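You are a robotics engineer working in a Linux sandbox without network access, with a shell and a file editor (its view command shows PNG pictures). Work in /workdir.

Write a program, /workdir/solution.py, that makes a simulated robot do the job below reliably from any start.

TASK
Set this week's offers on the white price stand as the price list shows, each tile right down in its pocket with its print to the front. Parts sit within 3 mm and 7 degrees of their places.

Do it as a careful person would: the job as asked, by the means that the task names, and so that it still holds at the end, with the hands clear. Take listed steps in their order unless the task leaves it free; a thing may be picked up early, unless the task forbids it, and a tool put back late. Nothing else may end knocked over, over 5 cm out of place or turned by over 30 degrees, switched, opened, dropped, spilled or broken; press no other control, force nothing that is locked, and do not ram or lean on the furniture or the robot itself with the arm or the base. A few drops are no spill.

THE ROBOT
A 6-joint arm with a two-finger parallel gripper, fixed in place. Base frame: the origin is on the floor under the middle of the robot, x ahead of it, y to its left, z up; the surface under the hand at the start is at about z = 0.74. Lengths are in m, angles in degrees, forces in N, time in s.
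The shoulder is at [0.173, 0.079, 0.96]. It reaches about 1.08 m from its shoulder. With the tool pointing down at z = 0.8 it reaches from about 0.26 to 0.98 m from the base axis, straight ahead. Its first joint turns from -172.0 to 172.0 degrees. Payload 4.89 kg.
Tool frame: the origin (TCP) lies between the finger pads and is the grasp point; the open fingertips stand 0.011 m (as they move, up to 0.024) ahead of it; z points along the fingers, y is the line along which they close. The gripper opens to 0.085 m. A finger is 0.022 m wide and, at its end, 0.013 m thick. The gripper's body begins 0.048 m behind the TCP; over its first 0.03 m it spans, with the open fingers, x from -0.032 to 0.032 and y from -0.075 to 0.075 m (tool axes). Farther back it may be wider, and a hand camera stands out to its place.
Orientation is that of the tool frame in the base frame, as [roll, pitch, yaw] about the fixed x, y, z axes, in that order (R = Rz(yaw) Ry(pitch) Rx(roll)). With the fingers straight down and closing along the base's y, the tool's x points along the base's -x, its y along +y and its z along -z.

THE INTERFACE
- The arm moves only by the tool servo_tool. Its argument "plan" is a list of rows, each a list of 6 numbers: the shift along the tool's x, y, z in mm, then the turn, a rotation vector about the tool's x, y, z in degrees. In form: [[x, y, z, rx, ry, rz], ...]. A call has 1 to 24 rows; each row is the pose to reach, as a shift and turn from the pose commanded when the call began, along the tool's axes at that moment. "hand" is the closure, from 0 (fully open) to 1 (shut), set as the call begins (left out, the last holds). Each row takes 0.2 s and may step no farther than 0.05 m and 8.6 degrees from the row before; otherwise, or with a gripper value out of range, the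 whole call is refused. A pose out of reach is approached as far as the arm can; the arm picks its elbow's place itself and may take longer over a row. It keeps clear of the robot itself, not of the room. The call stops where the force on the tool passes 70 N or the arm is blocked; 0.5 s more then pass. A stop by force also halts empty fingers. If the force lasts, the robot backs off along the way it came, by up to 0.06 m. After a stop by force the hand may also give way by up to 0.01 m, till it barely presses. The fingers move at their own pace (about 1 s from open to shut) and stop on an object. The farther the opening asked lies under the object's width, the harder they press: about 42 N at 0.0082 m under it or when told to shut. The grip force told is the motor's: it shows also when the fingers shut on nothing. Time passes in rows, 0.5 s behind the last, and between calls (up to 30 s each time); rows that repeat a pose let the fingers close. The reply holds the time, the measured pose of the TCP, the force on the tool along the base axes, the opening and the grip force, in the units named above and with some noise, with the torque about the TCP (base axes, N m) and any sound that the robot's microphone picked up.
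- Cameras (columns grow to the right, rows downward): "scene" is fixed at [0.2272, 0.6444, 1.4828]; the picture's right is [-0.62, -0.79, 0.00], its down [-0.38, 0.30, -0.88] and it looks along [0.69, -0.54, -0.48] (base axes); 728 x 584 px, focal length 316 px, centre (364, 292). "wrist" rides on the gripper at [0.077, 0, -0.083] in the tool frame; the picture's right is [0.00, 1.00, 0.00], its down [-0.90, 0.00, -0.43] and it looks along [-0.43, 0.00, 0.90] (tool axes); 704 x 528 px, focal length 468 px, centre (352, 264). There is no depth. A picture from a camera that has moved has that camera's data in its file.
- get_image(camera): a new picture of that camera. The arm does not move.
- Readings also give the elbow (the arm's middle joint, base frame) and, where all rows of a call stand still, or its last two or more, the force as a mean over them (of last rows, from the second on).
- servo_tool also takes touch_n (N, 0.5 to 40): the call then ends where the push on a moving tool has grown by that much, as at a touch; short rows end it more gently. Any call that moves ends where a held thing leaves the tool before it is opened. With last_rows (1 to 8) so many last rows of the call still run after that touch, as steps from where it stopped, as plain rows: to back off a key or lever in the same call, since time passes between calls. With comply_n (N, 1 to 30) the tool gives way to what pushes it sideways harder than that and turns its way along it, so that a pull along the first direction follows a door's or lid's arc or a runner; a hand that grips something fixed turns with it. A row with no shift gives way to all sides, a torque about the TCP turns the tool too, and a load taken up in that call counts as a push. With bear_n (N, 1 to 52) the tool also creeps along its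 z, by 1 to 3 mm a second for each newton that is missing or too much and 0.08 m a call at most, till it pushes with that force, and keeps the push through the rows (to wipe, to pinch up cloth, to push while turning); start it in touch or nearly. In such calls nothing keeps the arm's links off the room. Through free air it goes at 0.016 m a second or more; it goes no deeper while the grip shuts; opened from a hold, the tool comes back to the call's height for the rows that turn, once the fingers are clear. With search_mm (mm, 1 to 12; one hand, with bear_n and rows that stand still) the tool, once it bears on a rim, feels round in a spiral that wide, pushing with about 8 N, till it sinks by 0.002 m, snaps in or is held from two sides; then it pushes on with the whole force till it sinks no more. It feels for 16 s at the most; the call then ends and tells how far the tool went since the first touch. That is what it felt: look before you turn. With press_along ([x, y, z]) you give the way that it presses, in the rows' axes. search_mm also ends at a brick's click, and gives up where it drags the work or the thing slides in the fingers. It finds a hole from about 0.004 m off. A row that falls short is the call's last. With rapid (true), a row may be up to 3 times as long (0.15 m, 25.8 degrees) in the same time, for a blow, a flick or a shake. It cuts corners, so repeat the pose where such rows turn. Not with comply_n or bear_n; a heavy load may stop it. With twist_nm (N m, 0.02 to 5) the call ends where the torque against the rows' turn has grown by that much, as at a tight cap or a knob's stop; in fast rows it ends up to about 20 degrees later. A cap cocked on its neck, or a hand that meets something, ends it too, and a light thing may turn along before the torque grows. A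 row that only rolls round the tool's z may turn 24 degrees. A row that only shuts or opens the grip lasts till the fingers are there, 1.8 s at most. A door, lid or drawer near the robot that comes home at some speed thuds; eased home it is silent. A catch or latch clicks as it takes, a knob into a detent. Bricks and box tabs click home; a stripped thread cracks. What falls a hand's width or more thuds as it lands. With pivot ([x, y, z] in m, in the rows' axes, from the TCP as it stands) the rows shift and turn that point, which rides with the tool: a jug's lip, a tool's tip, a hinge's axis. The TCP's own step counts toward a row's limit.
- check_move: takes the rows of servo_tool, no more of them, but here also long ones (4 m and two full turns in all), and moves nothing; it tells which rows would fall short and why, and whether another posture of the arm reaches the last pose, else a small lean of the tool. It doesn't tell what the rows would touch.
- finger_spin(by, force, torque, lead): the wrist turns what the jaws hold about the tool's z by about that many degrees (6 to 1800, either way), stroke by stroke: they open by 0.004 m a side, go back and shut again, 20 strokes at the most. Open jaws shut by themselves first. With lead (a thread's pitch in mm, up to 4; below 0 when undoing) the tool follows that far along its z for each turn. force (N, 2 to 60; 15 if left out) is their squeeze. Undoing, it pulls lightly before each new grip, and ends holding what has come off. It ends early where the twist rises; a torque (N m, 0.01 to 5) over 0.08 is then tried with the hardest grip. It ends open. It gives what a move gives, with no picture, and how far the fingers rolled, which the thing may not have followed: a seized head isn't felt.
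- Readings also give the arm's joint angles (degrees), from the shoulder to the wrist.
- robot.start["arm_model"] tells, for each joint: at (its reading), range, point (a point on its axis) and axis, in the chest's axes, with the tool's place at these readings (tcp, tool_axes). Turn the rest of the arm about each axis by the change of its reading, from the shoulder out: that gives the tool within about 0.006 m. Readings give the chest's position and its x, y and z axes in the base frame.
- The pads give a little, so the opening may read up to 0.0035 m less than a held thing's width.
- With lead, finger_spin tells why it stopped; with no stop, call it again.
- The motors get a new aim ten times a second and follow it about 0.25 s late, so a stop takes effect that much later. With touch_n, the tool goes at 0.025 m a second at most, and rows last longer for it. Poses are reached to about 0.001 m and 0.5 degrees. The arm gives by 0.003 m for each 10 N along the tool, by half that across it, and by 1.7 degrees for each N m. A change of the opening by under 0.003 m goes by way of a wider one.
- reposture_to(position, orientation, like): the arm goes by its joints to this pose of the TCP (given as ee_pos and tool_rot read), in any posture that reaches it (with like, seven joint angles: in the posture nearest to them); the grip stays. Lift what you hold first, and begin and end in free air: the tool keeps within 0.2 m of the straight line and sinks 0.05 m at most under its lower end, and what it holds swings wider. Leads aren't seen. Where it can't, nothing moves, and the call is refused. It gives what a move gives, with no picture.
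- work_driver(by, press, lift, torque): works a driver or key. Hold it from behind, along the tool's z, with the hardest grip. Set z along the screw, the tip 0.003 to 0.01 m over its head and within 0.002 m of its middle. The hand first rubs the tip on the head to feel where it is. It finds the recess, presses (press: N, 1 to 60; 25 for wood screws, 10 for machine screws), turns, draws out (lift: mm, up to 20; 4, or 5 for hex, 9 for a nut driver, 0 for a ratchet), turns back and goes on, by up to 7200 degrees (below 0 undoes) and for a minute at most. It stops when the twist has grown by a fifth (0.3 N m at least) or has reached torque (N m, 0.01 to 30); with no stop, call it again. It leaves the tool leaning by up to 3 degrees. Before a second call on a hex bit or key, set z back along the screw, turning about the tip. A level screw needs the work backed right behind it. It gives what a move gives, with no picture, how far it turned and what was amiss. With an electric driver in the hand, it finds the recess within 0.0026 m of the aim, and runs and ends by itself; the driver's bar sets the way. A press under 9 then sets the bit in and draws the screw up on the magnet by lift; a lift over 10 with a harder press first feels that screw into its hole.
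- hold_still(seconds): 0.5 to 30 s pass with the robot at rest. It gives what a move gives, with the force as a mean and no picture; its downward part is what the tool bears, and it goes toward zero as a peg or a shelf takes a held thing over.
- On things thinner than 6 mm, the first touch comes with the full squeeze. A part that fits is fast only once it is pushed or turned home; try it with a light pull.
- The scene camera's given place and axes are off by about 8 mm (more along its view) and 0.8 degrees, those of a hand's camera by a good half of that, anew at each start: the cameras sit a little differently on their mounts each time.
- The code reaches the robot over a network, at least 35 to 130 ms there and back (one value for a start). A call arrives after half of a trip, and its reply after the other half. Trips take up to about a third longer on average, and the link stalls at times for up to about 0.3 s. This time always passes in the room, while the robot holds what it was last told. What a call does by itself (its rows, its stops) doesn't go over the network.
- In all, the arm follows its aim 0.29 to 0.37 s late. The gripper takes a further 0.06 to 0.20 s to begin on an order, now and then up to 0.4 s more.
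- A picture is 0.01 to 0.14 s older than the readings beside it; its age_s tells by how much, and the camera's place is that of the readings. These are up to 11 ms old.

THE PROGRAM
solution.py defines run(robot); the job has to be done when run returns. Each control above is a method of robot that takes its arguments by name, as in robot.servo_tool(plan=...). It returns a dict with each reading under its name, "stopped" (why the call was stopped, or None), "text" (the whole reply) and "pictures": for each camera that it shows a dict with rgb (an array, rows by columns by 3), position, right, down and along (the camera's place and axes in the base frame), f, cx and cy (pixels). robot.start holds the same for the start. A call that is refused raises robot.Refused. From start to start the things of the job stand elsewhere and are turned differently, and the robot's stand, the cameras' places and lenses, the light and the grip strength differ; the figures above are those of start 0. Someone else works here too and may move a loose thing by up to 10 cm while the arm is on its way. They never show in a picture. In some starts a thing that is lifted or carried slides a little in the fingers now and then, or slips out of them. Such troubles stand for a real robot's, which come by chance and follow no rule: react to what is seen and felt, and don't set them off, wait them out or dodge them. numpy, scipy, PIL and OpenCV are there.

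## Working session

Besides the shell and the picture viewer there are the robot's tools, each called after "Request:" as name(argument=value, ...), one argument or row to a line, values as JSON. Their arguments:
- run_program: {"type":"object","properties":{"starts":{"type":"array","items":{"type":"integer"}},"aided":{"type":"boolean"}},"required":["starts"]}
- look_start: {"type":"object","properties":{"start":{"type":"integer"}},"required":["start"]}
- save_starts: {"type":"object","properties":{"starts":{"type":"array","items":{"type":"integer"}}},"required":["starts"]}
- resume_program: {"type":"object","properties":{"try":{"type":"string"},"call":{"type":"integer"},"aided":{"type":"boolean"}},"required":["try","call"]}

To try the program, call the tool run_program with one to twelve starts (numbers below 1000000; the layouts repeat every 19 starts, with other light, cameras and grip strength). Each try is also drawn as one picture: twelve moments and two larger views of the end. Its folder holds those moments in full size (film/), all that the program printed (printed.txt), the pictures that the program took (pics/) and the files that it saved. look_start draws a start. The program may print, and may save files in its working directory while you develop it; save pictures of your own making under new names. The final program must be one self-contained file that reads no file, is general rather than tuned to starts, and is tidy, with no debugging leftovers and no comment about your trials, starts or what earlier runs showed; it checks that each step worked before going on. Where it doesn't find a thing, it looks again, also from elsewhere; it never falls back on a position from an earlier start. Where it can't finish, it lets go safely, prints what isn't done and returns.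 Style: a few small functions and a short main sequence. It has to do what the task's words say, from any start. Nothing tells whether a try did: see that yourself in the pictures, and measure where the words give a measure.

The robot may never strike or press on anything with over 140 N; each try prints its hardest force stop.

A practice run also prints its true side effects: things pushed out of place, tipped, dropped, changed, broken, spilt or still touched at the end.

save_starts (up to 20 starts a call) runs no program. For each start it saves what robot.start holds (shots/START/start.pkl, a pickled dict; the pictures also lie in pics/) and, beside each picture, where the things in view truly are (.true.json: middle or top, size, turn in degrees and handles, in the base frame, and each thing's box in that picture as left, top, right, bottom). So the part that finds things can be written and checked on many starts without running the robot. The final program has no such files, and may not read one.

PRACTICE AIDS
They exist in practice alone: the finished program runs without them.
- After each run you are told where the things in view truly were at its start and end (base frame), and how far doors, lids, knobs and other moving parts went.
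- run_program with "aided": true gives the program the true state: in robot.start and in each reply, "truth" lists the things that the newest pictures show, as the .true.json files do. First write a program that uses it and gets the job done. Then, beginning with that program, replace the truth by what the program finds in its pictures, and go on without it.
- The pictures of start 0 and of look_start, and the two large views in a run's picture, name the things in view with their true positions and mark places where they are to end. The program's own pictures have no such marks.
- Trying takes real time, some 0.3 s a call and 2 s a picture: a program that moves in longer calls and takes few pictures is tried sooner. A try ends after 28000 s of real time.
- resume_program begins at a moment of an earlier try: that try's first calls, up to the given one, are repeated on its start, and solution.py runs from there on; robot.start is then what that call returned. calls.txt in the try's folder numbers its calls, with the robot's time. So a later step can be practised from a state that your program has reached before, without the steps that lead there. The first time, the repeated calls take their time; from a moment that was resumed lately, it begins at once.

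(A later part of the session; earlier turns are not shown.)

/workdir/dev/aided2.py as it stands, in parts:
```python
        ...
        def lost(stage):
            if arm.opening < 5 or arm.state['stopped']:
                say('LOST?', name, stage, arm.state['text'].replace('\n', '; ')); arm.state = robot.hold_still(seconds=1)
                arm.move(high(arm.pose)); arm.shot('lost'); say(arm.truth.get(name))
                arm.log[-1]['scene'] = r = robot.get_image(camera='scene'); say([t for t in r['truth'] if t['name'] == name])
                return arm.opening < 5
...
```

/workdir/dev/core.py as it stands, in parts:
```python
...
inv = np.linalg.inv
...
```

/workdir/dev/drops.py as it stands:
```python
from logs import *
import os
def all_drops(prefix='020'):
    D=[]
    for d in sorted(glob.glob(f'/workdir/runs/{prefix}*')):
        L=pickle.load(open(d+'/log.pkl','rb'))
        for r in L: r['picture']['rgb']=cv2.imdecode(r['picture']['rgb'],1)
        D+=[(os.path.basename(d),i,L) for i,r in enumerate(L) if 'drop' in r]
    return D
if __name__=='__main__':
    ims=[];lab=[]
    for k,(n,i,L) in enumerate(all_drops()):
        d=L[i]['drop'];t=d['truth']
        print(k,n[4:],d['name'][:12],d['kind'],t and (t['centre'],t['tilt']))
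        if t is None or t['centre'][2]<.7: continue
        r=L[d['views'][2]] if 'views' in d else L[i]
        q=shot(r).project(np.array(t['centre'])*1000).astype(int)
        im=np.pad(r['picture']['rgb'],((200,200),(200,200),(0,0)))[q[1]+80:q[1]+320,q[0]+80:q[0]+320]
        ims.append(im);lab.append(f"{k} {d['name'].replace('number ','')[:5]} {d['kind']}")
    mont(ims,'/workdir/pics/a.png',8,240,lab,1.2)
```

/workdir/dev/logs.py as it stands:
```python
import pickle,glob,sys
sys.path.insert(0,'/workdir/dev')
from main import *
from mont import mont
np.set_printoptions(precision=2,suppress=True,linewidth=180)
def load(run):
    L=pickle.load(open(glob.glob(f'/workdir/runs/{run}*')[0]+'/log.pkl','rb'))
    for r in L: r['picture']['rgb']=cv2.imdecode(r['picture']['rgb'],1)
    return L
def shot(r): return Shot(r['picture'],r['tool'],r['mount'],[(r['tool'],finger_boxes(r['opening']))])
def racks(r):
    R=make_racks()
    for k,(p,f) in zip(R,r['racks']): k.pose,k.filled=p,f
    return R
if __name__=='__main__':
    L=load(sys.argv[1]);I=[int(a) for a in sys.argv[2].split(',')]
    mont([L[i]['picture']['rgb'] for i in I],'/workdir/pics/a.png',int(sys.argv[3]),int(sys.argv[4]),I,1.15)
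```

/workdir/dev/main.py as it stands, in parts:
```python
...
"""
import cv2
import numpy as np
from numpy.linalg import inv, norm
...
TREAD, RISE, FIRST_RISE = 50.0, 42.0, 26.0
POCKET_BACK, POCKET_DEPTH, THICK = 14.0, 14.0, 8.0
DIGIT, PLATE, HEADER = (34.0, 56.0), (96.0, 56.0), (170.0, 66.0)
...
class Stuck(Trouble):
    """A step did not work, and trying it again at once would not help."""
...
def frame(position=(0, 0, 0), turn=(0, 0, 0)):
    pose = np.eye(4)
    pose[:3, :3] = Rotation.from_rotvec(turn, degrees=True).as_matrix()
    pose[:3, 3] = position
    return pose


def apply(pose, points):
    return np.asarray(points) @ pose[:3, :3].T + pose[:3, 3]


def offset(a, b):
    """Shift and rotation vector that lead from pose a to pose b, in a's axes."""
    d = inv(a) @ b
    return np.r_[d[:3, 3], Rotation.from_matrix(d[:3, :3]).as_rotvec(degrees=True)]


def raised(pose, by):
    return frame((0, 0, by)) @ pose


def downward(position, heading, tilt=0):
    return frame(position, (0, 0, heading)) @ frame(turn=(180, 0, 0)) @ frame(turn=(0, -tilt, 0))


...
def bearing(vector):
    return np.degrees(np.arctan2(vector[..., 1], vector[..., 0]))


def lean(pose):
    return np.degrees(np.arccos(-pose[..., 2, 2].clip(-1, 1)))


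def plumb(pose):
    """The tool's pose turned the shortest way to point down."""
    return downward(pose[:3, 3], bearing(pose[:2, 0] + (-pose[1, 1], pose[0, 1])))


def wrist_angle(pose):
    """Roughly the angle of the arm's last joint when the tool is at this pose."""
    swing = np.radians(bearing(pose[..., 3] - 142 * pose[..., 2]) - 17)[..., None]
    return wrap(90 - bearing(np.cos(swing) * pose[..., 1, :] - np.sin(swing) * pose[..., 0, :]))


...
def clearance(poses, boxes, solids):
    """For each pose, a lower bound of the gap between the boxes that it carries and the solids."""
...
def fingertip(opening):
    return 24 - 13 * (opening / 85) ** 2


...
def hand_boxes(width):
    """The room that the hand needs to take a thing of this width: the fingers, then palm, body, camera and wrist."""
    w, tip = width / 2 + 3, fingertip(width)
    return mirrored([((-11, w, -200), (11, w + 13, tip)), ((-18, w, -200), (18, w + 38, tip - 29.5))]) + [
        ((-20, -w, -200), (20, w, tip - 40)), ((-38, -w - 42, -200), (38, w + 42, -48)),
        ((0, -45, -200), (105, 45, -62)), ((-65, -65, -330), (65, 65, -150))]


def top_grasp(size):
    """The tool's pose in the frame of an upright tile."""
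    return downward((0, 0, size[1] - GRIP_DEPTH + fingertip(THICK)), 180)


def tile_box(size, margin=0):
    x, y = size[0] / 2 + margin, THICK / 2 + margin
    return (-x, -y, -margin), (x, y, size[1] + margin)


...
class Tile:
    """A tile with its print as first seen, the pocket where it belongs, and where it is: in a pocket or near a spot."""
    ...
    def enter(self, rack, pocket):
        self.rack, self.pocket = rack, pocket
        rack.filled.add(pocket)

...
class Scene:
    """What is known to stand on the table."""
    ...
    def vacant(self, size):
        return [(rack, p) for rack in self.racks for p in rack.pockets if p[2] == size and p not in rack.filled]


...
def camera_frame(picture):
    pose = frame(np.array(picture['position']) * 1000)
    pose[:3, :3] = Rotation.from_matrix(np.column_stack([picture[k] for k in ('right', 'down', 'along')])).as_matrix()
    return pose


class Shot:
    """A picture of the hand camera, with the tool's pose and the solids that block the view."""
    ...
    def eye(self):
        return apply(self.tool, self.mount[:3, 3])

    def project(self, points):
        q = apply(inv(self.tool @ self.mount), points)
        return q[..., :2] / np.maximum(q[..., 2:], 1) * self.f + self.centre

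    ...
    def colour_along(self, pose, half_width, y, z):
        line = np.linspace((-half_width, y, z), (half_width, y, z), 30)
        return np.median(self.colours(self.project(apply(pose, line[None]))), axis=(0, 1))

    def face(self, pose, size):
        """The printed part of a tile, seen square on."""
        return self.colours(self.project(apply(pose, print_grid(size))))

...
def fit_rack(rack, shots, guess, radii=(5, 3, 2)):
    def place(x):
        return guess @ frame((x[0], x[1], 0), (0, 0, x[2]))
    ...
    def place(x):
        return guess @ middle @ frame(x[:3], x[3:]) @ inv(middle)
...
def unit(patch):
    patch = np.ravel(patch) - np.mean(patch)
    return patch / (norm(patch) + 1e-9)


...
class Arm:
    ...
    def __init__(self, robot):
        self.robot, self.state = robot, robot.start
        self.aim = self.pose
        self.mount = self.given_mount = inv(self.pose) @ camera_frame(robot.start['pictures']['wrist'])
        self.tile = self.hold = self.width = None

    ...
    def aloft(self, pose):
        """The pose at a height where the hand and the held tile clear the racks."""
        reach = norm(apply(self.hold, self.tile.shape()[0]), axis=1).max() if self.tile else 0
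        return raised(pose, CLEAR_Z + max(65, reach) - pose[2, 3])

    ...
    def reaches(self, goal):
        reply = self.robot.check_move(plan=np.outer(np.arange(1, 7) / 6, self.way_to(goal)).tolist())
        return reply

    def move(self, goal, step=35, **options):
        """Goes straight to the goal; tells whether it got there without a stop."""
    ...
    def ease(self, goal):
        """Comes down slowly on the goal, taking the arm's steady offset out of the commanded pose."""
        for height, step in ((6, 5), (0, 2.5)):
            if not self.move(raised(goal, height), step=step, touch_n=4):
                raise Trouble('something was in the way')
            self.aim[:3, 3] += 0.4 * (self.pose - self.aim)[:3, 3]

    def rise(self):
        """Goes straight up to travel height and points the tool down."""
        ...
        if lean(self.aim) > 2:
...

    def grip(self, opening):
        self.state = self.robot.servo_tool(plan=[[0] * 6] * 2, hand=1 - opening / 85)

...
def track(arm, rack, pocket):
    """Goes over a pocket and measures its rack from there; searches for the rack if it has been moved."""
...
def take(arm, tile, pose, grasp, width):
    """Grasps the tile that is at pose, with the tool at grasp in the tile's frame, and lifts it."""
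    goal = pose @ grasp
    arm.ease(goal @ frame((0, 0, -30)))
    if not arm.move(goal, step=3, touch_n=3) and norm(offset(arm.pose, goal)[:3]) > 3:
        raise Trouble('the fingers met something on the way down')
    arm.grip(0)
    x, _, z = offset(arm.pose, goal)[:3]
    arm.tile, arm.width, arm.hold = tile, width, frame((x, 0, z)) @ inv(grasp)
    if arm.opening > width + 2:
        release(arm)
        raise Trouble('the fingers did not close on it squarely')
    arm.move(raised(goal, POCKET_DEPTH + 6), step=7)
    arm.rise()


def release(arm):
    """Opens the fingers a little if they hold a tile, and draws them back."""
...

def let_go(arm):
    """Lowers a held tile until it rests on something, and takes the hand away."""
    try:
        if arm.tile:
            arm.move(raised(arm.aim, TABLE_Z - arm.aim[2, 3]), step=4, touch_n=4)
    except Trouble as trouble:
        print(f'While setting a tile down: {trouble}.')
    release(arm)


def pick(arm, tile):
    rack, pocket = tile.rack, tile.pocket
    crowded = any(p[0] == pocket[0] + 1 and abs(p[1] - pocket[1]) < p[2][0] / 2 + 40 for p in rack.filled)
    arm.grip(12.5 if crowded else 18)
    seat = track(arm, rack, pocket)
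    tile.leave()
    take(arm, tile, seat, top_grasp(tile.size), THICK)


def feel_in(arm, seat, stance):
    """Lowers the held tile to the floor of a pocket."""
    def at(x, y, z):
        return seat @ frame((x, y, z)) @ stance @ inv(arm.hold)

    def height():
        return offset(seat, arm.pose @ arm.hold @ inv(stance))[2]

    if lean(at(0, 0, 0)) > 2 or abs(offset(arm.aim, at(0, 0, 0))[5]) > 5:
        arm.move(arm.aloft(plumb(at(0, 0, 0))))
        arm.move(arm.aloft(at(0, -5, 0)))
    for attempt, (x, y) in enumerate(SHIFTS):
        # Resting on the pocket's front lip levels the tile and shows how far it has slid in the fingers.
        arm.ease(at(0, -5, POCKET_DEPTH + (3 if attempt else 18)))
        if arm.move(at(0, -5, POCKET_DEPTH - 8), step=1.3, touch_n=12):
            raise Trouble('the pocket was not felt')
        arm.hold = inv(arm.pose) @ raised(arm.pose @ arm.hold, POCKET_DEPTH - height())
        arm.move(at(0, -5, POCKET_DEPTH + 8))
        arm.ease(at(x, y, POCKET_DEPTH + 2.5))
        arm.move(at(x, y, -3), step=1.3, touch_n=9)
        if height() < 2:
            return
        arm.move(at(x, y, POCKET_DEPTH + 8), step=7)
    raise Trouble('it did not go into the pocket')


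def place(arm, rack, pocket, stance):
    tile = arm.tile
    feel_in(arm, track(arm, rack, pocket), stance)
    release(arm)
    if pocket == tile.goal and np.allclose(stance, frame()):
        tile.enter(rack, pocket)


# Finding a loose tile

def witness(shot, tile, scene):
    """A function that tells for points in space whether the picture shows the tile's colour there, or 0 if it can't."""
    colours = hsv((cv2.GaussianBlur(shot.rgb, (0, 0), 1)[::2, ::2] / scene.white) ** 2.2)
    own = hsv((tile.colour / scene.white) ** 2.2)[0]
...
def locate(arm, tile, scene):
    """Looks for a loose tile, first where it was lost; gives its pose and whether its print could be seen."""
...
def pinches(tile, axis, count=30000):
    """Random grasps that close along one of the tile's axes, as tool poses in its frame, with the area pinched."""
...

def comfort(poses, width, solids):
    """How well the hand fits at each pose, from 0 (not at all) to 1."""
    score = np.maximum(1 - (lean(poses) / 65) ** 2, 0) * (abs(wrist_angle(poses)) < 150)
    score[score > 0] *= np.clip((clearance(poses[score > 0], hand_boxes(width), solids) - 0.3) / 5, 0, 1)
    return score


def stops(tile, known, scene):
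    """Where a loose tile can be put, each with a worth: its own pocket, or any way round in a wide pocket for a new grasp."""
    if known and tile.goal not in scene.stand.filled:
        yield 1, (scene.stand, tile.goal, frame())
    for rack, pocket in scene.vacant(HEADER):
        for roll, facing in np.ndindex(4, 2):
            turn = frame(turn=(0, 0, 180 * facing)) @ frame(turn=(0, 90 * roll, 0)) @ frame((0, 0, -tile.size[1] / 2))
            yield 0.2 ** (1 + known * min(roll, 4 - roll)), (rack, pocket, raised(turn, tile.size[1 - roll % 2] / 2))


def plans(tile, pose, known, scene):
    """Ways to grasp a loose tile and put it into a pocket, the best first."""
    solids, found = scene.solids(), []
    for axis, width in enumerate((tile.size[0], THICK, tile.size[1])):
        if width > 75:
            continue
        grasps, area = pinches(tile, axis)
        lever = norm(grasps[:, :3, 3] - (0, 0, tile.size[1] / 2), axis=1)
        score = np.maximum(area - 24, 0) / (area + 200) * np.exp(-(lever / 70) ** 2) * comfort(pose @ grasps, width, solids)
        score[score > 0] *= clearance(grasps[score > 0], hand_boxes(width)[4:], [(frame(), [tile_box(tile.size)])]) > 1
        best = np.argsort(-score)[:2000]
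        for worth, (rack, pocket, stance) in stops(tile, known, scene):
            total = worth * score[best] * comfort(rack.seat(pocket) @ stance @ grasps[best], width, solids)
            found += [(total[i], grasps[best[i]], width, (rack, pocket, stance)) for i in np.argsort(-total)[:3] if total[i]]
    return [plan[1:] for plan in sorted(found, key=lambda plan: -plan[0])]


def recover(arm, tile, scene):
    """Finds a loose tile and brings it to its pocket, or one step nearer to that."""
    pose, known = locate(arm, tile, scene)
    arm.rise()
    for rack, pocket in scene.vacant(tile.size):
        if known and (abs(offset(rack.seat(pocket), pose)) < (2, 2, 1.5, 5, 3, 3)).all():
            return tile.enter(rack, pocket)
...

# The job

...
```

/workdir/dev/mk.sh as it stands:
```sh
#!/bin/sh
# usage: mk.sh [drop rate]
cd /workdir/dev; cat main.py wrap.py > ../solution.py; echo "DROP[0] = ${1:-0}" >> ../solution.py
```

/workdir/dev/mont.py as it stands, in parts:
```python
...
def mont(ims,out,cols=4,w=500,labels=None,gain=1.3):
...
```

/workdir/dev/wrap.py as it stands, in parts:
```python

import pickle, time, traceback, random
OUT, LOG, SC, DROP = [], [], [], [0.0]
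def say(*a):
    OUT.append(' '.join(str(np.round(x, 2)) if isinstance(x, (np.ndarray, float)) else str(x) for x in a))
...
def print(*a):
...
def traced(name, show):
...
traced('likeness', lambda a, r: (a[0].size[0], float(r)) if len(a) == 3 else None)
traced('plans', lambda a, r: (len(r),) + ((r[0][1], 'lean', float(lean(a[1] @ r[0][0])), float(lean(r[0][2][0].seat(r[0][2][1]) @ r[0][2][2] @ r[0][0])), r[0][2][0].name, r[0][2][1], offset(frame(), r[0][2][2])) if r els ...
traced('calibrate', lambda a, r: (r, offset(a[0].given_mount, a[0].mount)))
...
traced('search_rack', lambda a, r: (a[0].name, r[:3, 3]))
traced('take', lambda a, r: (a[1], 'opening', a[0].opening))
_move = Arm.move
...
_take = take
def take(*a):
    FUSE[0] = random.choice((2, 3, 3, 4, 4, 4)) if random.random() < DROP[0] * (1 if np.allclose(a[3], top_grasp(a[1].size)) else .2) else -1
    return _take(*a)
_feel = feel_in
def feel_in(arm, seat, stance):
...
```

```bash
cd /workdir/dev; python3 - <<'EOF'
s=open('main.py').read()
def rep(a,b,c=1):
    global s
    assert s.count(a)>=1,a
    s=s.replace(a,b,c)
def cut(a,b,new=''):
    global s
    i=s.index(a);j=s.index(b,i) if b else len(s)
    s=s[:i]+new+s[j:]

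rep("        return reply\n","        return 'every row is in reach' in reply['text']\n")
rep("self.tile = self.hold = self.width = None","self.tile = self.hold = self.width = self.origin = None")
rep('''    def grip(self, opening):''','''    def hover(self, pose):
        """Travels with the tool pointing down, and then leans it as at the pose below."""
        self.move(self.aloft(plumb(pose)))
        if lean(pose) > 2:
            self.move(self.aloft(pose))

    def grip(self, opening):''')
rep('''def raised(pose, by):''','''def near(a, b, shift, turn):
    way = offset(a, b)
    return abs(way[:3]).max() < shift and norm(way[3:]) < turn


def raised(pose, by):''')
rep("    arm.tile, arm.width, arm.hold = tile, width, frame((x, 0, z)) @ inv(grasp)\n","    arm.tile, arm.width, arm.hold, arm.origin = tile, width, frame((x, 0, z)) @ inv(grasp), pose\n")
cut('def let_go(','def pick(','''def set_down(arm, pose):
    """Lowers the held tile towards a pose until it rests on something."""
    goal = pose @ inv(arm.hold)
    arm.hover(goal)
    if arm.move(raised(goal, 25), step=5, touch_n=4):
        arm.move(raised(goal, -10), step=1.3, touch_n=5)


def let_go(arm):
    """Puts a held tile back where it was taken, and takes the hand away."""
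    with suppress(Trouble):
        if arm.tile:
            arm.rise()
            set_down(arm, arm.origin)
    release(arm)


''')
rep("import cv2\n","from contextlib import suppress\n\nimport cv2\n")
rep('''    if lean(at(0, 0, 0)) > 2 or abs(offset(arm.aim, at(0, 0, 0))[5]) > 5:
        arm.move(arm.aloft(plumb(at(0, 0, 0))))
        arm.move(arm.aloft(at(0, -5, 0)))
''','''    arm.hover(at(0, -5, 0))
''')
cut('def place(','# Finding a loose tile','''def place(arm, rack, pocket, stance):
    """Puts the held tile into a pocket, or lays it across, with the tile at stance in the pocket's frame."""
    tile, seat = arm.tile, track(arm, rack, pocket)
    if abs(stance[2, 1]) > 0.5:
        set_down(arm, seat @ stance)
    else:
        feel_in(arm, seat, stance)
    release(arm)
    if pocket == tile.goal and np.allclose(stance, frame()):
        tile.enter(rack, pocket)


''')
cut('def comfort(','# The job','''def comfort(poses, width, solids):
    """How well the hand fits at each pose, from 0 (not at all) to 1."""
    score = np.maximum(1 - (lean(poses) / 65) ** 2, 0) * (abs(wrist_angle(poses)) < 150)
    gaps = np.maximum(clearance(poses[score > 0], hand_boxes(width), solids) - 0.3, 0)
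    score[score > 0] *= gaps / (gaps + 1.5)
    return score


def stops(tile, known, scene):
    """Where a loose tile can be put, with the number of grasps it needs from there: its pocket, or a free top step."""
    if known and tile.goal not in scene.stand.filled:
        yield 0, scene.stand, tile.goal, frame()
    for (rack, pocket), facing in product(scene.vacant(HEADER), (0, 180)):
        def stance(middle, turn):
            return frame(middle, (0, 0, facing)) @ frame(turn=turn) @ frame((0, 0, -tile.size[1] / 2))
        for roll in (-1, 0, 1, 2):
            yield 1 + known * abs(roll), rack, pocket, stance((0, 0, tile.size[1 - roll % 2] / 2), (0, 90 * roll, 0))
        for pitch in (-90, 90):
            yield 3.5, rack, pocket, stance((0, TREAD / 2 - POCKET_BACK, POCKET_DEPTH + THICK / 2), (pitch, 0, 0))


def plans(tile, pose, known, scene):
    """Ways to grasp a loose tile and put it at a better stop, the best first."""
    solids, ways, found = scene.solids(), list(stops(tile, known, scene)), []
    now = min([left for left, rack, pocket, stance in ways if near(rack.seat(pocket) @ stance, pose, 10, 15)], default=9)
    for axis, width in enumerate((tile.size[0], THICK, tile.size[1])):
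        if width > 75:
            continue
        grasps, area = pinches(tile, axis)
        lever = norm(grasps[:, :3, 3] - (0, 0, tile.size[1] / 2), axis=1)
        score = np.maximum(area - 24, 0) / (area + 200) * np.exp(-(lever / 70) ** 2) * comfort(pose @ grasps, width, solids)
        score[score > 0] *= clearance(grasps[score > 0], hand_boxes(width)[4:], [(frame(), [tile_box(tile.size)])]) > 1
        best = np.argsort(-score)[:3000]
        for left, rack, pocket, stance in ways:
            if left < max(now, 1):
                total = 0.25 ** left * score[best] * comfort(rack.seat(pocket) @ stance @ grasps[best], width, solids)
                found += [(total[i], grasps[best[i]], width, rack, pocket, stance) for i in np.argsort(-total)[:3] if total[i]]
    return [plan[1:] for plan in sorted(found, key=lambda plan: -plan[0])]


def recover(arm, tile, scene):
    """Finds a loose tile and brings it to its pocket, or one step nearer to that."""
    pose, known = locate(arm, tile, scene)
    arm.rise()
    for rack, pocket in scene.vacant(tile.size):
        if known and near(rack.seat(pocket), pose, 1.7, 5):
            return tile.enter(rack, pocket)
    for grasp, width, rack, pocket, stance in plans(tile, pose, known, scene):
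        if arm.reaches(pose @ grasp) and arm.reaches(rack.seat(pocket) @ stance @ grasp):
            arm.grip(width + 6)
            arm.hover(pose @ grasp @ frame((0, 0, -30)))
            take(arm, tile, pose, grasp, width)
            return place(arm, rack, pocket, stance)
    raise Stuck('the hand has no room to pick it up')


''')
rep("from contextlib import suppress\n","from contextlib import suppress\nfrom itertools import product\n")
open('main.py','w').write(s)
EOF
cat > t20.py <<'EOF'
import os; os.environ['OMP_NUM_THREADS']='1';os.environ['OPENBLAS_NUM_THREADS']='1'
from drops import *
import time, multiprocessing as mp
cv2.setNumThreads(0)
D=all_drops();P=pickle.load(open('/workdir/dev/poses.pkl','rb'))
def setup(k):
    n,i,L=D[k];d=L[i]['drop']
    sc=Scene();sc.stand,*sc.holders=sc.racks=racks(L[i])
    t=[x['truth']['price list'] for x in L if 'price list' in x['truth']][0]
    sc.price_list=(frame(np.array(t['centre'])*1000,(0,0,t['yaw']))@frame((9,-86.5,-117.5),(-35.6,0,0)),[((-225,-15,-120),(210,40,310))])
    s=shot(L[3]);sc.white=s.colour_along(sc.stand.pose,120,85,152)
    tile=Tile.__new__(Tile);tile.size,tile.face,tile.colour,tile.goal=d['size'],d['face'],d['colour'],d['goal']
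    for j,rk in ((8,1),(9,2)):
        rack=racks(L[10])[rk];s=shot(L[j])
        for p in rack.pockets:
            T=Tile(rack,p,s)
            if T.size==tile.size and unit(T.face[...,1])@unit(tile.face[...,1])>.97: tile.colour=T.colour
    return sc,tile,d,[shot(L[v]) for v in d.get('views',[])]
def go(k):
    sc,tile,d,shots=setup(k);pose,lk=P[k];t=time.time();out=f"{k} {d['name'][:10]:10} tilt {d['truth']['tilt']:2}"
    sure=bool(lk>.65)
    for _ in range(5):
        F=plans(tile,pose,sure,sc)
        if not F: out+=' NONE';break
        g,w,rack,pocket,st=F[0]
        low,high=np.array(tile_box(tile.size));tip=fingertip(w);pad=(g@np.mgrid[-10:11:2,:1,tip-29:tip:2,1:2].reshape(4,-1))[:3].T
        done=pocket==tile.goal and np.allclose(st,frame())
        out+=f" | w{w:.0f} a{4*((pad>low)&(pad<high)).all(1).sum()} {lean(pose@g):.0f}>{lean(rack.seat(pocket)@st@g):.0f} {'goal' if done else 'flat' if abs(st[2,1])>.5 else 'up%.0f'%st[2,2]}"
        if done: break
        pose,sure=rack.seat(pocket)@st,sure or st[2,1]<.5
    return out+f' t{time.time()-t:.0f}'
if __name__=='__main__':
    K=[int(a) for a in sys.argv[1].split(',')] if len(sys.argv)>1 else sorted(P)
    print('\n'.join(mp.Pool(2).map(go,K,1)))
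EOF
timeout 550 python3 t20.py 0,2,6,10,13,16,17,18,19,20,23,27,28,29,30,32,34,36,37,40,41,42,43,45
```

```text
Traceback (most recent call last):
  File "/workdir/dev/t20.py", line 2, in <module>
    from drops import *
  File "/workdir/dev/drops.py", line 1, in <module>
    from logs import *
  File "/workdir/dev/logs.py", line 3, in <module>
    from main import *
  File "/workdir/dev/main.py", line 348
    """Puts the held tile into a pocket, or lays it across, with the tile at stance in the pocket's frame."""
    ^^^^^^^^^^^^^^^^^^^^^^^^^^^^^^^^^^^^^^^^^^^^^^^^^^^^^^^^^^^^^^^^^^^^^^^^^^^^^^^^^^^^^^^^^^^^^^^^^^^^^^^^^
IndentationError: expected an indented block after function definition on line 347
```

```bash
cd /workdir/dev; cp main.py /tmp/broken.py; python3 - <<'EOF'
old=open('../solution.py').read(); old=old[:old.index('\n\nimport pickle, time')]
b=open('/tmp/broken.py').read()
i=b.index('def place(arm, rack')
head=b[:i]                      # up to the inner function of fit_rack
tail=b[i:]
j=old.index('def place(x):'); k=old.index('\ndef place(arm, rack')+1
s=old[j:k]
def rep(a,b,c=1):
    global s
    assert s.count(a)>=1,a
    s=s.replace(a,b,c)
def cut(a,b,new=''):
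    global s
    i=s.index(a);j=s.index(b,i) if b else len(s)
    s=s[:i]+new+s[j:]
rep("        return reply\n","        return 'every row is in reach' in reply['text']\n")
rep("self.tile = self.hold = self.width = None","self.tile = self.hold = self.width = self.origin = None")
rep('''    def grip(self, opening):''','''    def hover(self, pose):
        """Travels with the tool pointing down, and then leans it as at the pose below."""
        self.move(self.aloft(plumb(pose)))
        if lean(pose) > 2:
            self.move(self.aloft(pose))

    def grip(self, opening):''')
rep("    arm.tile, arm.width, arm.hold = tile, width, frame((x, 0, z)) @ inv(grasp)\n","    arm.tile, arm.width, arm.hold, arm.origin = tile, width, frame((x, 0, z)) @ inv(grasp), pose\n")
cut('def let_go(','def pick(','''def set_down(arm, pose):
    """Lowers the held tile towards a pose until it rests on something."""
    goal = pose @ inv(arm.hold)
    arm.hover(goal)
    if arm.move(raised(goal, 25), step=5, touch_n=4):
        arm.move(raised(goal, -10), step=1.3, touch_n=5)


def let_go(arm):
    """Puts a held tile back where it was taken, and takes the hand away."""
    with suppress(Trouble):
        if arm.tile:
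            arm.rise()
            set_down(arm, arm.origin)
    release(arm)


''')
rep('''    if lean(at(0, 0, 0)) > 2 or abs(offset(arm.aim, at(0, 0, 0))[5]) > 5:
        arm.move(arm.aloft(plumb(at(0, 0, 0))))
        arm.move(arm.aloft(at(0, -5, 0)))
''','''    arm.hover(at(0, -5, 0))
''')
open('main.py','w').write(head+s+tail)
EOF
git init -q . 2>/dev/null; git add main.py wrap.py 2>/dev/null; git -c user.name=a -c user.email=a@b commit -qm a 2>/dev/null; wc -l main.py
timeout 550 python3 t20.py 0,2,6,10,13,16,17,18,19,20,23,27,28,29,30,32,34,36,37,40,41,42,43,45
```

```text
954 main.py
0 number one tilt 90 | w34 a60 43>47 up1 | w8 a484 1>1 goal t8
2 number eig tilt 12 | w8 a456 2>10 goal t3
6 number one tilt 34 | w34 a184 9>25 goal t6
10 six cans n tilt 36 NONE t4
13 number thr tilt 38 | w8 a380 23>15 goal t6
16 mint water tilt 60 NONE t5
17 number one tilt 41 | w34 a204 15>45 goal t6
18 number nin tilt 39 | w34 a208 2>37 up1 | w8 a496 2>2 goal t9
19 number eig tilt 39 | w34 a200 3>36 up1 | w8 a484 1>1 goal t9
20 number fiv tilt 18 | w56 a176 34>1 flat | w34 a32 35>55 goal t9
23 number one tilt 90 | w34 a40 42>49 up1 | w8 a484 1>1 goal t9
27 six cans n tilt 90 NONE t3
28 green tea  tilt 90 | w56 a84 28>43 up0 | w8 a636 43>47 up1 | w8 a356 10>10 goal t8
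29 number one tilt 64 | w8 a172 28>36 goal t6
30 number nin tilt 32 | w34 a180 5>26 up1 | w8 a484 1>1 goal t10
32 six cans n tilt 39 NONE t4
34 number one tilt 90 | w56 a132 0>1 flat | w34 a48 51>39 goal t10
36 number eig tilt 29 | w8 a488 16>13 goal t5
37 number fiv tilt 74 | w34 a164 39>54 up-1 | w8 a264 39>51 up0 | w8 a100 45>45 goal t11
40 number one tilt 90 | w56 a132 0>0 flat | w34 a40 43>47 goal t10
41 number nin tilt 90 NONE t5
42 number eig tilt 39 | w34 a204 2>45 up-1 | w8 a288 40>50 up0 | w8 a256 47>43 up1 | w8 a528 0>0 goal t15
43 number fiv tilt 43 | w56 a168 26>2 flat | w34 a40 40>50 goal t9
45 green tea  tilt 39 NONE t4
```

```bash
cd /workdir/dev; cat > t21.py <<'EOF'
from logs import *
ims=[];lab=[]
for s in (0,2,3,7,12,13,14,17):
    st=pickle.load(open(f'/workdir/shots/{s}/start.pkl','rb'));p=st['pictures']['scene']
    sh=Shot(p,camera_frame(p),np.eye(4),[])
    g=np.dstack([*(np.indices((330,500))*4+np.reshape((0,-1200),(2,1,1))),np.full((330,500),740)])
    im=cv2.remap(p['rgb'],sh.project(g).astype('f4'),None,cv2.INTER_LINEAR)
    for x in range(0,1300,100): im[x//4,::6]=255
    for y in range(0,2000,200): im[::6,y//4]=255
    ims.append(im[::-1,::-1].copy());lab.append(s)
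mont(ims,'/workdir/pics/a.png',4,400,lab,1.0)
EOF
python3 t21.py
```

```text
(no output)
```

View /workdir/pics/a.png

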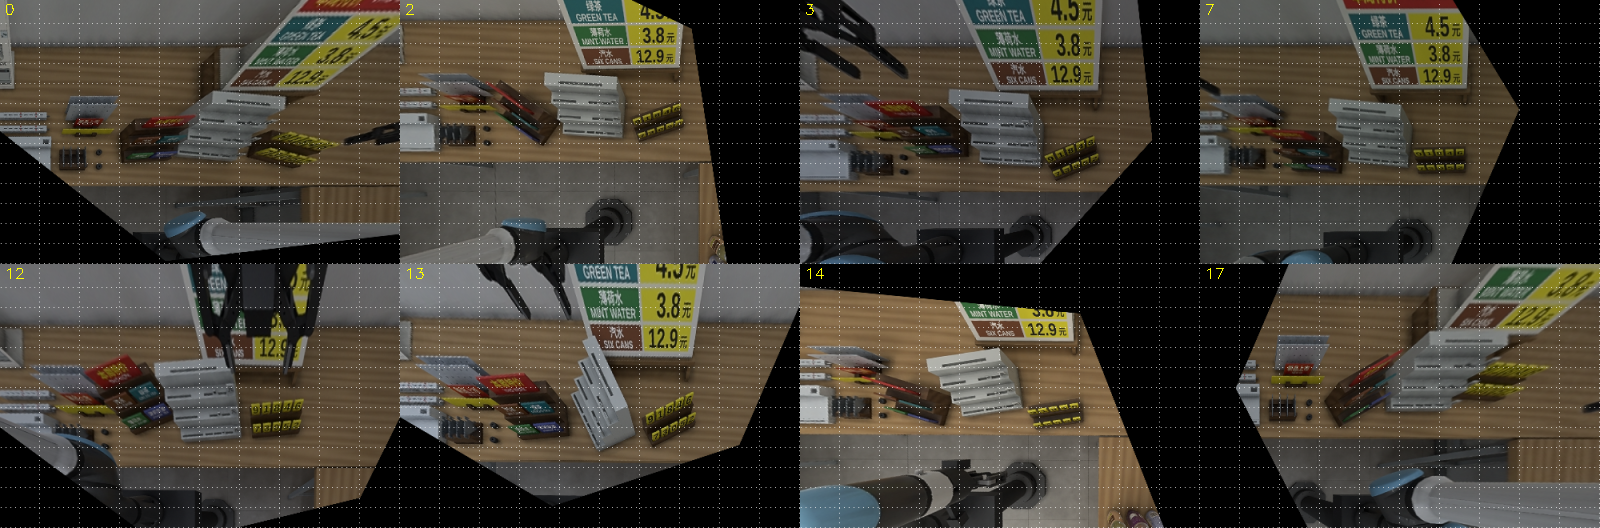

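```bash
cd /workdir/dev; python3 - <<'EOF'
s=open('main.py').read()
def rep(a,b,c=1):
    global s
    assert s.count(a)==1,(s.count(a),a)
    s=s.replace(a,b,c)
rep('''def recover(arm, tile, scene):''','''def drag_of(tile, pose, scene):
    """Points to press on a tile and the way to draw them: over its foot if it leans, else away from the racks."""
    corners = apply(pose, [(x * tile.size[0] / 2, np.sign(pose[2, 1]) * THICK / 2, z * tile.size[1])
                           for x, z in product((-1, 1), (0, 1))])
    low, _, high, top = corners[np.argsort(corners[:, 2])]
    if top[2] - low[2] < 12:
        shifts = np.array([frame(turn=(0, 0, angle)) @ frame((35, 0, 0)) for angle in range(0, 360, 15)])[:, :3, 3]
        gaps = clearance(np.array([frame(shift) @ pose for shift in shifts]), [tile_box(tile.size)], scene.solids()[1:])
        return corners.mean(0) + (corners - corners.mean(0)) * [[[0]], [[0.3]], [[0.6]]], shifts[gaps.argmax()]
    slope = top + high - 2 * corners.mean(0)
    return np.linspace(high, top, 9)[1:-1], np.array([0, 0, norm(slope)]) - slope


def nudge(arm, tile, pose, scene):
    """Drags a tile that the hand can't grasp where it is with the shut fingertips."""
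    points, way = drag_of(tile, pose, scene)
    along = frame(turn=(0, 0, bearing(way))) @ frame(turn=(0, -np.degrees(np.arcsin(way[2] / norm(way))), 0))
    starts = np.array([frame(point) @ along @ downward((9 - 2 * (heading % 180 == 0), 0, fingertip(0)), heading)
                       for point in points.reshape(-1, 3) for heading in range(0, 360, 90)])
    scores = comfort(starts, -6, scene.solids()) * comfort(frame(way) @ starts, -6, scene.solids())
    start = starts[scores.argmax()]
    if not scores.any() or not arm.reaches(start):
        raise Stuck('the hand has no room to pick it up')
    arm.grip(0)
    arm.hover(start @ frame((0, 0, -20)))
    arm.ease(start @ frame((0, 0, -8)))
    arm.move(start @ frame((0, 0, 5)), step=1.3, touch_n=2)
    arm.move(frame(way) @ arm.aim, step=1.6, bear_n=4)
    arm.aim = arm.pose
    release(arm)


def recover(arm, tile, scene):''')
rep('''            return place(arm, rack, pocket, stance)
    raise Stuck('the hand has no room to pick it up')
''','''            return place(arm, rack, pocket, stance)
    nudge(arm, tile, pose, scene)
''')
open('main.py','w').write(s)
w=open('wrap.py').read()
w=w.replace("random.choice((2, 3, 3, 4, 4, 4)) if random.random() < DROP[0] * (1 if np.allclose(a[3], top_grasp(a[1].size)) else .2)","random.choice((2, 3, 3, 3, 5, 5)) if random.random() < DROP[0] * (1 if a[1].size == DIGIT else 2) * (not hasattr(a[1], 'had'))")
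w=w.replace("    return _take(*a)\n","    a[1].had = 1\n    return _take(*a)\n")
w=w.replace("(len(r),) + ((r[0][1], 'lean', float(lean(a[1] @ r[0][0])), float(lean(r[0][2][0].seat(r[0][2][1]) @ r[0][2][2] @ r[0][0])), r[0][2][0].name, r[0][2][1], offset(frame(), r[0][2][2])) if r else ())","(len(r),) + ((r[0][1], 'lean', int(lean(a[1] @ r[0][0])), int(lean(r[0][2].seat(r[0][3]) @ r[0][4] @ r[0][0])), r[0][2].name, r[0][3][:2], offset(frame(), r[0][4]).round()) if r else ())")
w=w.replace("traced('take',","traced('drag_of', lambda a, r: (r[1],))\ntraced('nudge', lambda a, r: ('done',))\ntraced('take',")
open('wrap.py','w').write(w)
EOF
cat > t22.py <<'EOF'
from t20 import *
for k in (10,16,27,32,41,45):
    sc,tile,d,shots=setup(k);pose,lk=P[k]
    points,way=drag_of(tile,pose,sc)
    along = frame(turn=(0, 0, bearing(way))) @ frame(turn=(0, -np.degrees(np.arcsin(way[2] / norm(way))), 0))
    starts = np.array([frame(point) @ along @ downward((9 - 2 * (heading % 180 == 0), 0, fingertip(0)), heading) for point in points.reshape(-1, 3) for heading in range(0, 360, 90)])
    scores = comfort(starts, -6, sc.solids()) * comfort(frame(way) @ starts, -6, sc.solids())
    print(k,way,(scores>0).sum(),scores.max().round(2),offset(sc.stand.pose,starts[scores.argmax()]),lean(starts[0]).round())
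EOF
python3 t22.py
cat > rs.py <<'EOF'
import sys,glob,re
for d in sorted(glob.glob(f'/workdir/runs/{sys.argv[1]}*')):
    print('==',d.split('/')[-1]);line=''
    for l in open(d+'/out.txt').read().split('\n'):
        w=l.split()
        if not w: continue
        if w[0]=='DROP': print(line);line='D '+w[2][:5]+w[5]+w[6]
        elif w[0]=='PRINT':
            m=l.split(': ')[-1]
            if 'not in the fingers' in m: line+=' lost@'+w[-1]
            else: line+=' !!'+m
        elif w[0]=='fit_loose':
            m=re.search(r'q ([\d.]+) *(\[.*?\])?(.*?)(\[(.*?)\] tilt (\d+))? *(\(.*)?$',l);q=m.group(1)
            p=[round(float(x)) for x in m.group(2)[1:-1].split()][:3] if m.group(2) else ''
            line+=f' | #{w[1]} q{q} {p}'+(f' t{m.group(6)} e{max(abs(float(x)) for x in m.group(5).split()):.1f}' if m.group(5) else '')
        elif w[0]=='locate': line+='' if 'True' in l else ' ?'
        elif w[0]=='plans': line+=' NOPLAN' if w[2]=='0' else f" w{w[3][:-2]} {w[5]}>{w[6]} "+('top' if '0)' in l.split('[')[0] else 'goal')+('' if '[0. 0. 0. 0. 0. 0.]' in l else re.sub(r'[ .]+',' ',l[l.index('['):l.index(']')+1]))
        elif w[0]=='nudge': line+=' nudged'
        elif w[0]=='check': line+=' UNREACH'
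        elif w[0]=='stop' and 'left the' not in l and 'no longer' not in l: line+=' STOP('+' '.join(w[1:8])+')'
        elif w[0] in('PUSH','LIP'):
            z=float(l.split('[')[1].split()[2])
            line+=(f' lip{z-14:+.1f}' if abs(z-14)>1.2 else '') if w[0]=='LIP' else (' ok' if z<2 else f' F{z:.0f}')
        elif w[0]=='likeness' and float(w[3])<.85: line+=' like'+w[3]
    print(line)
EOF
python3 rs.py 021_start0; ./mk.sh 0.3
```

```text
10 [-39.18  12.46  17.98] 0 0.0 [-310.29   79.24  135.02   94.2  -129.03   19.7 ] 24.0
16 [-9.12 47.57 27.9 ] 0 0.0 [ -38.92 -112.5    58.21   94.46 -122.1    25.26] 30.0
27 [-35.   0.   0.] 48 0.71 [-102.89 -131.37   32.28  130.99 -123.46   -0.  ] 0.0
32 [ 6.14 35.19 12.87] 17 0.44 [-111.14  -54.46   94.62  116.85 -116.21   20.41] 20.0
41 [-0.  -0.2  0. ] 0 0.0 [-150.02   24.4    57.94 -179.82   -7.9    -0.26] 0.0
45 [-35.66   3.32  12.95] 4 0.36 [-123.12   44.13  178.77   -0.07 -177.29   31.07] 20.0
== 021_start0

D digit1,-8 lost@42 | #18 q0.9 [-8, -85, 12] t0 e0.1 ok
D digit1,+90 lost@101 | #28 q0.89 [90, -88, 24] t39 e0.4 w34 0.73>38.16 top UNREACH UNREACH ok | #34 q0.89 [1, 64, 138] t0 e0.7 w8 2.44>2.67 top UNREACH UNREACH ok ok ok
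D digit3,+34 lost@250 | #47 q0.89 [34, 12, 107] t39 e0.5 w34 9.7>29.27 top UNREACH UNREACH ok
D digit3,+90 lost@310 | #55 q0.9 [216, -34, 4] t90 e0.7 NOPLAN !!the hand has no room to pick it up. call 327 ok ok ok
D namep3,-86 lost@410 | #68 q0.91 [-238, -68, 54] t0 e0.6
D namep3,-86 lost@443 | #75 q0.86 [-103, 5, 110] t0 e0.8 w8 12.05>12.16 top UNREACH UNREACH
D namep3,-86 lost@477 | #81 q0.8 [-127, 0, 118] t32 e0.6 w8 36.82>19.64 top UNREACH UNREACH ok | #89 q0.83 [216, -35, 4] t90 e0.8 NOPLAN !!the hand has no room to pick it up. call 545 | #96 q0.85 [215, -34, 4] t90 e0.6 NOPLAN !!the hand has no room to pick it up. call 567 !!the digit for step 3, +90 mm from the middle is not in its pocket. call 574
```

Request:
run_program(
  starts=[2,5,8,13],
  aided=true,
)

```text
start 2: the program ran to its end; ended at 1003 s after 412 calls; force stops 0; side effects: none; picture: runs/022_start2/film.png
truly, at the start (base frame, m): price stand middle [0.72, -0.179, 0.816], turned -94.0 degrees; six cans nameplate middle [0.725, 0.182, 0.822], turned -126.0 degrees; number one tile middle [0.676, -0.441, 0.822], turned -72.0 degrees; number two tile middle [0.671, -0.585, 0.78], turned -72.0 degrees; number nine tile middle [0.662, -0.399, 0.822], turned -72.0 degrees; mint water nameplate middle [0.685, 0.211, 0.78], turned -126.0 degrees; number three tile middle [0.628, -0.457, 0.78], turned -72.0 degrees; number eight tile middle [0.69, -0.484, 0.822], turned -72.0 degrees; green tea nameplate middle [0.661, 0.093, 0.822], turned -126.0 degrees; number four tile middle [0.704, -0.527, 0.822], turned -72.0 degrees; number five tile middle [0.657, -0.543, 0.78], turned -72.0 degrees; offer header middle [0.734, 0.108, 0.869], turned -126.0 degrees
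truly, at the end (base frame, m): price stand middle [0.72, -0.179, 0.816], turned -94.0 degrees; six cans nameplate middle [0.639, -0.087, 0.78], turned -94.0 degrees; number one tile middle [0.634, -0.165, 0.78], turned -94.0 degrees; number two tile middle [0.631, -0.207, 0.78], turned -93.0 degrees; number nine tile middle [0.628, -0.263, 0.78], turned -94.0 degrees; mint water nameplate middle [0.689, -0.09, 0.822], turned -94.0 degrees; number three tile middle [0.681, -0.21, 0.822], turned -94.0 degrees; number eight tile middle [0.678, -0.266, 0.822], turned -94.0 degrees; green tea nameplate middle [0.739, -0.094, 0.864], turned -94.0 degrees; number four tile middle [0.731, -0.213, 0.864], turned -94.0 degrees; number five tile middle [0.728, -0.269, 0.864], turned -94.0 degrees; offer header middle [0.783, -0.182, 0.911], turned -94.0 degrees; number seven tile middle [0.614, -0.415, 0.78], turned -72.0 degrees; jasmine tea nameplate middle [0.62, 0.122, 0.78], turned -126.0 degrees; name holder middle [0.702, 0.131, 0.795], turned -126.0 degrees; number zero tile middle [0.643, -0.5, 0.78], turned -72.0 degrees
Trouble with the digit for step 3, +34 mm from the middle: it is not in the fingers.
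Trouble with the nameplate for step 1, -86 mm from the middle: it is not in the fingers.
Trouble with the nameplate for step 3, -86 mm from the middle: it is not in the fingers.

start 5: the program ran to its end; ended at 772 s after 322 calls; force stops 0; side effects: none; picture: runs/022_start5/film.png
truly, at the start (base frame, m): price stand middle [0.596, -0.164, 0.816], turned -93.0 degrees; six cans nameplate middle [0.561, 0.189, 0.822], turned -96.0 degrees; number one tile middle [0.728, -0.474, 0.822], turned -98.0 degrees; number two tile middle [0.66, -0.601, 0.78], turned -98.0 degrees; number nine tile middle [0.734, -0.429, 0.822], turned -98.0 degrees; mint water nameplate middle [0.512, 0.194, 0.78], turned -96.0 degrees; number three tile middle [0.678, -0.468, 0.78], turned -98.0 degrees; number eight tile middle [0.722, -0.519, 0.822], turned -98.0 degrees; green tea nameplate middle [0.55, 0.079, 0.822], turned -96.0 degrees; number four tile middle [0.716, -0.563, 0.822], turned -98.0 degrees; number five tile middle [0.666, -0.557, 0.78], turned -98.0 degrees; offer header middle [0.606, 0.129, 0.869], turned -96.0 degrees
truly, at the end (base frame, m): price stand middle [0.596, -0.164, 0.816], turned -93.0 degrees; six cans nameplate middle [0.515, -0.073, 0.78], turned -93.0 degrees; number one tile middle [0.51, -0.151, 0.78], turned -93.0 degrees; number two tile middle [0.508, -0.193, 0.78], turned -93.0 degrees; number nine tile middle [0.505, -0.249, 0.78], turned -93.0 degrees; mint water nameplate middle [0.564, -0.075, 0.822], turned -93.0 degrees; number three tile middle [0.558, -0.196, 0.822], turned -93.0 degrees; number eight tile middle [0.555, -0.251, 0.822], turned -93.0 degrees; green tea nameplate middle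 [0.614, -0.079, 0.864], turned -93.0 degrees; number four tile middle [0.608, -0.199, 0.864], turned -93.0 degrees; number five tile middle [0.604, -0.254, 0.864], turned -93.0 degrees; offer header middle [0.66, -0.167, 0.911], turned -93.0 degrees; jasmine tea nameplate middle [0.501, 0.084, 0.78], turned -96.0 degrees; name holder middle [0.567, 0.133, 0.795], turned -96.0 degrees; number seven tile middle [0.684, -0.423, 0.78], turned -98.0 degrees
Trouble with the nameplate for step 2, -86 mm from the middle: it is not in the fingers.

start 8: the program ran to its end; ended at 4619 s after 1737 calls; force stops 0; side effects: none; picture: runs/022_start8/film.png
truly, at the start (base frame, m): price stand middle [0.584, -0.159, 0.816], turned -93.0 degrees; six cans nameplate middle [0.551, 0.199, 0.822], turned -80.0 degrees; number one tile middle [0.559, -0.433, 0.822], turned -87.0 degrees; number two tile middle [0.516, -0.57, 0.78], turned -87.0 degrees; number nine tile middle [0.557, -0.388, 0.822], turned -87.0 degrees; mint water nameplate middle [0.502, 0.19, 0.78], turned -80.0 degrees; number three tile middle [0.509, -0.435, 0.78], turned -87.0 degrees; number eight tile middle [0.561, -0.478, 0.822], turned -87.0 degrees; green tea nameplate middle [0.571, 0.09, 0.822], turned -80.0 degrees; number four tile middle [0.564, -0.523, 0.822], turned -87.0 degrees; number five tile middle [0.514, -0.525, 0.78], turned -87.0 degrees; offer header middle [0.61, 0.153, 0.869], turned -80.0 degrees
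truly, at the end (base frame, m): price stand middle [0.584, -0.159, 0.816], turned -93.0 degrees; six cans nameplate middle [0.503, -0.068, 0.78], turned -93.0 degrees; number one tile middle [0.499, -0.145, 0.78], turned -93.0 degrees; number two tile middle [0.496, -0.187, 0.78], turned -93.0 degrees; number nine tile middle [0.558, -0.334, 0.744], turned -89.0 degrees; mint water nameplate middle [0.609, 0.153, 0.864], turned -80.0 degrees; number three tile middle [0.546, -0.19, 0.822], turned -93.0 degrees; number eight tile middle [0.71, -0.378, 0.744], turned -76.0 degrees; green tea nameplate middle [0.603, -0.074, 0.864], turned -93.0 degrees; number four tile middle [0.597, -0.193, 0.864], turned -93.0 degrees; number five tile middle [0.552, -0.327, 0.752], turned -70.0 degrees; offer header middle [0.648, -0.162, 0.911], turned -93.0 degrees; number seven tile middle [0.507, -0.39, 0.78], turned -87.0 degrees; jasmine tea nameplate middle [0.518, 0.081, 0.78], turned -80.0 degrees; number zero tile middle [0.511, -0.479, 0.78], turned -88.0 degrees; name holder middle [0.572, 0.146, 0.795], turned -80.0 degrees
Trouble with the digit for step 1, +34 mm from the middle: it is not in the fingers.
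Trouble with the digit for step 1, +34 mm from the middle: something was in the way.
Trouble with the digit for step 1, +90 mm from the middle: it is not in the fingers.
Trouble with the digit for step 1, +90 mm from the middle: the hand has no room to pick it up.
Trouble with the digit for step 2, +90 mm from the middle: it is not in the fingers.
Trouble with the digit for step 2, +90 mm from the middle: the hand has no room to pick it up.
Trouble with the digit for step 3, +34 mm from the middle: it is not in the fingers.
Trouble with the digit for step 3, +90 mm from the middle: it is not in the fingers.
Trouble with the digit for step 3, +90 mm from the middle: the hand has no room to pick it up.
Trouble with the nameplate for step 2, -86 mm from the middle: it is not in the fingers.
Trouble with the digit for step 1, +90 mm from the middle: the hand has no room to pick it up.
Trouble with the digit for step 2, +90 mm from the middle: the hand has no room to pick it up.
Trouble with the digit for step 3, +90 mm from the middle: the hand has no room to pick it up.
Trouble with the digit for step 1, +90 mm from the middle: the hand has no room to pick it up.
Trouble with the digit for step 2, +90 mm from the middle: the hand has no room to pick it up.
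Trouble with the digit for step 3, +90 mm from the middle: the hand has no room to pick it up.
Not done: the digit for step 1, +90 mm from the middle is not in its pocket.
Not done: the digit for step 2, +90 mm from the middle is not in its pocket.
Not done: the digit for step 3, +90 mm from the middle is not in its pocket.
Not done: the nameplate for step 2, -86 mm from the middle is not in its pocket.

start 13: the program ran to its end; ended at 1221 s after 522 calls; force stops 0; side effects: none; picture: runs/022_start13/film.png
truly, at the start (base frame, m): price stand middle [0.562, -0.224, 0.816], turned -155.0 degrees; six cans nameplate middle [0.512, 0.123, 0.822], turned -84.0 degrees; number one tile middle [0.504, -0.492, 0.822], turned -63.0 degrees; number two tile middle [0.521, -0.635, 0.78], turned -63.0 degrees; number nine tile middle [0.483, -0.452, 0.822], turned -63.0 degrees; mint water nameplate middle [0.462, 0.118, 0.78], turned -84.0 degrees; number three tile middle [0.459, -0.515, 0.78], turned -63.0 degrees; number eight tile middle [0.524, -0.533, 0.822], turned -63.0 degrees; green tea nameplate middle [0.523, 0.014, 0.822], turned -84.0 degrees; number four tile middle [0.545, -0.573, 0.822], turned -63.0 degrees; number five tile middle [0.5, -0.595, 0.78], turned -63.0 degrees; offer header middle [0.567, 0.073, 0.869], turned -84.0 degrees; jasmine tea nameplate middle [0.473, 0.009, 0.78], turned -84.0 degrees; number seven tile middle [0.439, -0.475, 0.78], turned -63.0 degrees; price list middle [0.847, -0.42, 0.953], turned -90.0 degrees; digit holder middle [0.512, -0.539, 0.774], turned -63.0 degrees
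truly, at the end (base frame, m): price stand middle [0.562, -0.224, 0.816], turned -155.0 degrees; six cans nameplate middle [0.603, -0.108, 0.78], turned -155.0 degrees; number one tile middle [0.532, -0.142, 0.78], turned -155.0 degrees; number two tile middle [0.495, -0.16, 0.78], turned -154.0 degrees; number nine tile middle [0.444, -0.185, 0.78], turned -155.0 degrees; mint water nameplate middle [0.624, -0.154, 0.822], turned -155.0 degrees; number three tile middle [0.516, -0.205, 0.822], turned -155.0 degrees; number eight tile middle [0.466, -0.229, 0.822], turned -155.0 degrees; green tea nameplate middle [0.645, -0.199, 0.864], turned -155.0 degrees; number four tile middle [0.538, -0.25, 0.864], turned -154.0 degrees; number five tile middle [0.487, -0.275, 0.864], turned -155.0 degrees; offer header middle [0.589, -0.281, 0.911], turned -155.0 degrees; jasmine tea nameplate middle [0.473, 0.009, 0.78], turned -84.0 degrees; name holder middle [0.529, 0.07, 0.795], turned -84.0 degrees
Trouble with the digit for step 2, +34 mm from the middle: it is not in the fingers.
Trouble with the digit for step 3, +90 mm from the middle: it is not in the fingers.
Trouble with the header for step 4, +0 mm from the middle: it is not in the fingers.
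Trouble with the nameplate for step 1, -86 mm from the middle: it is not in the fingers.
Trouble with the nameplate for step 3, -86 mm from the middle: the fingers met something on the way down.
```

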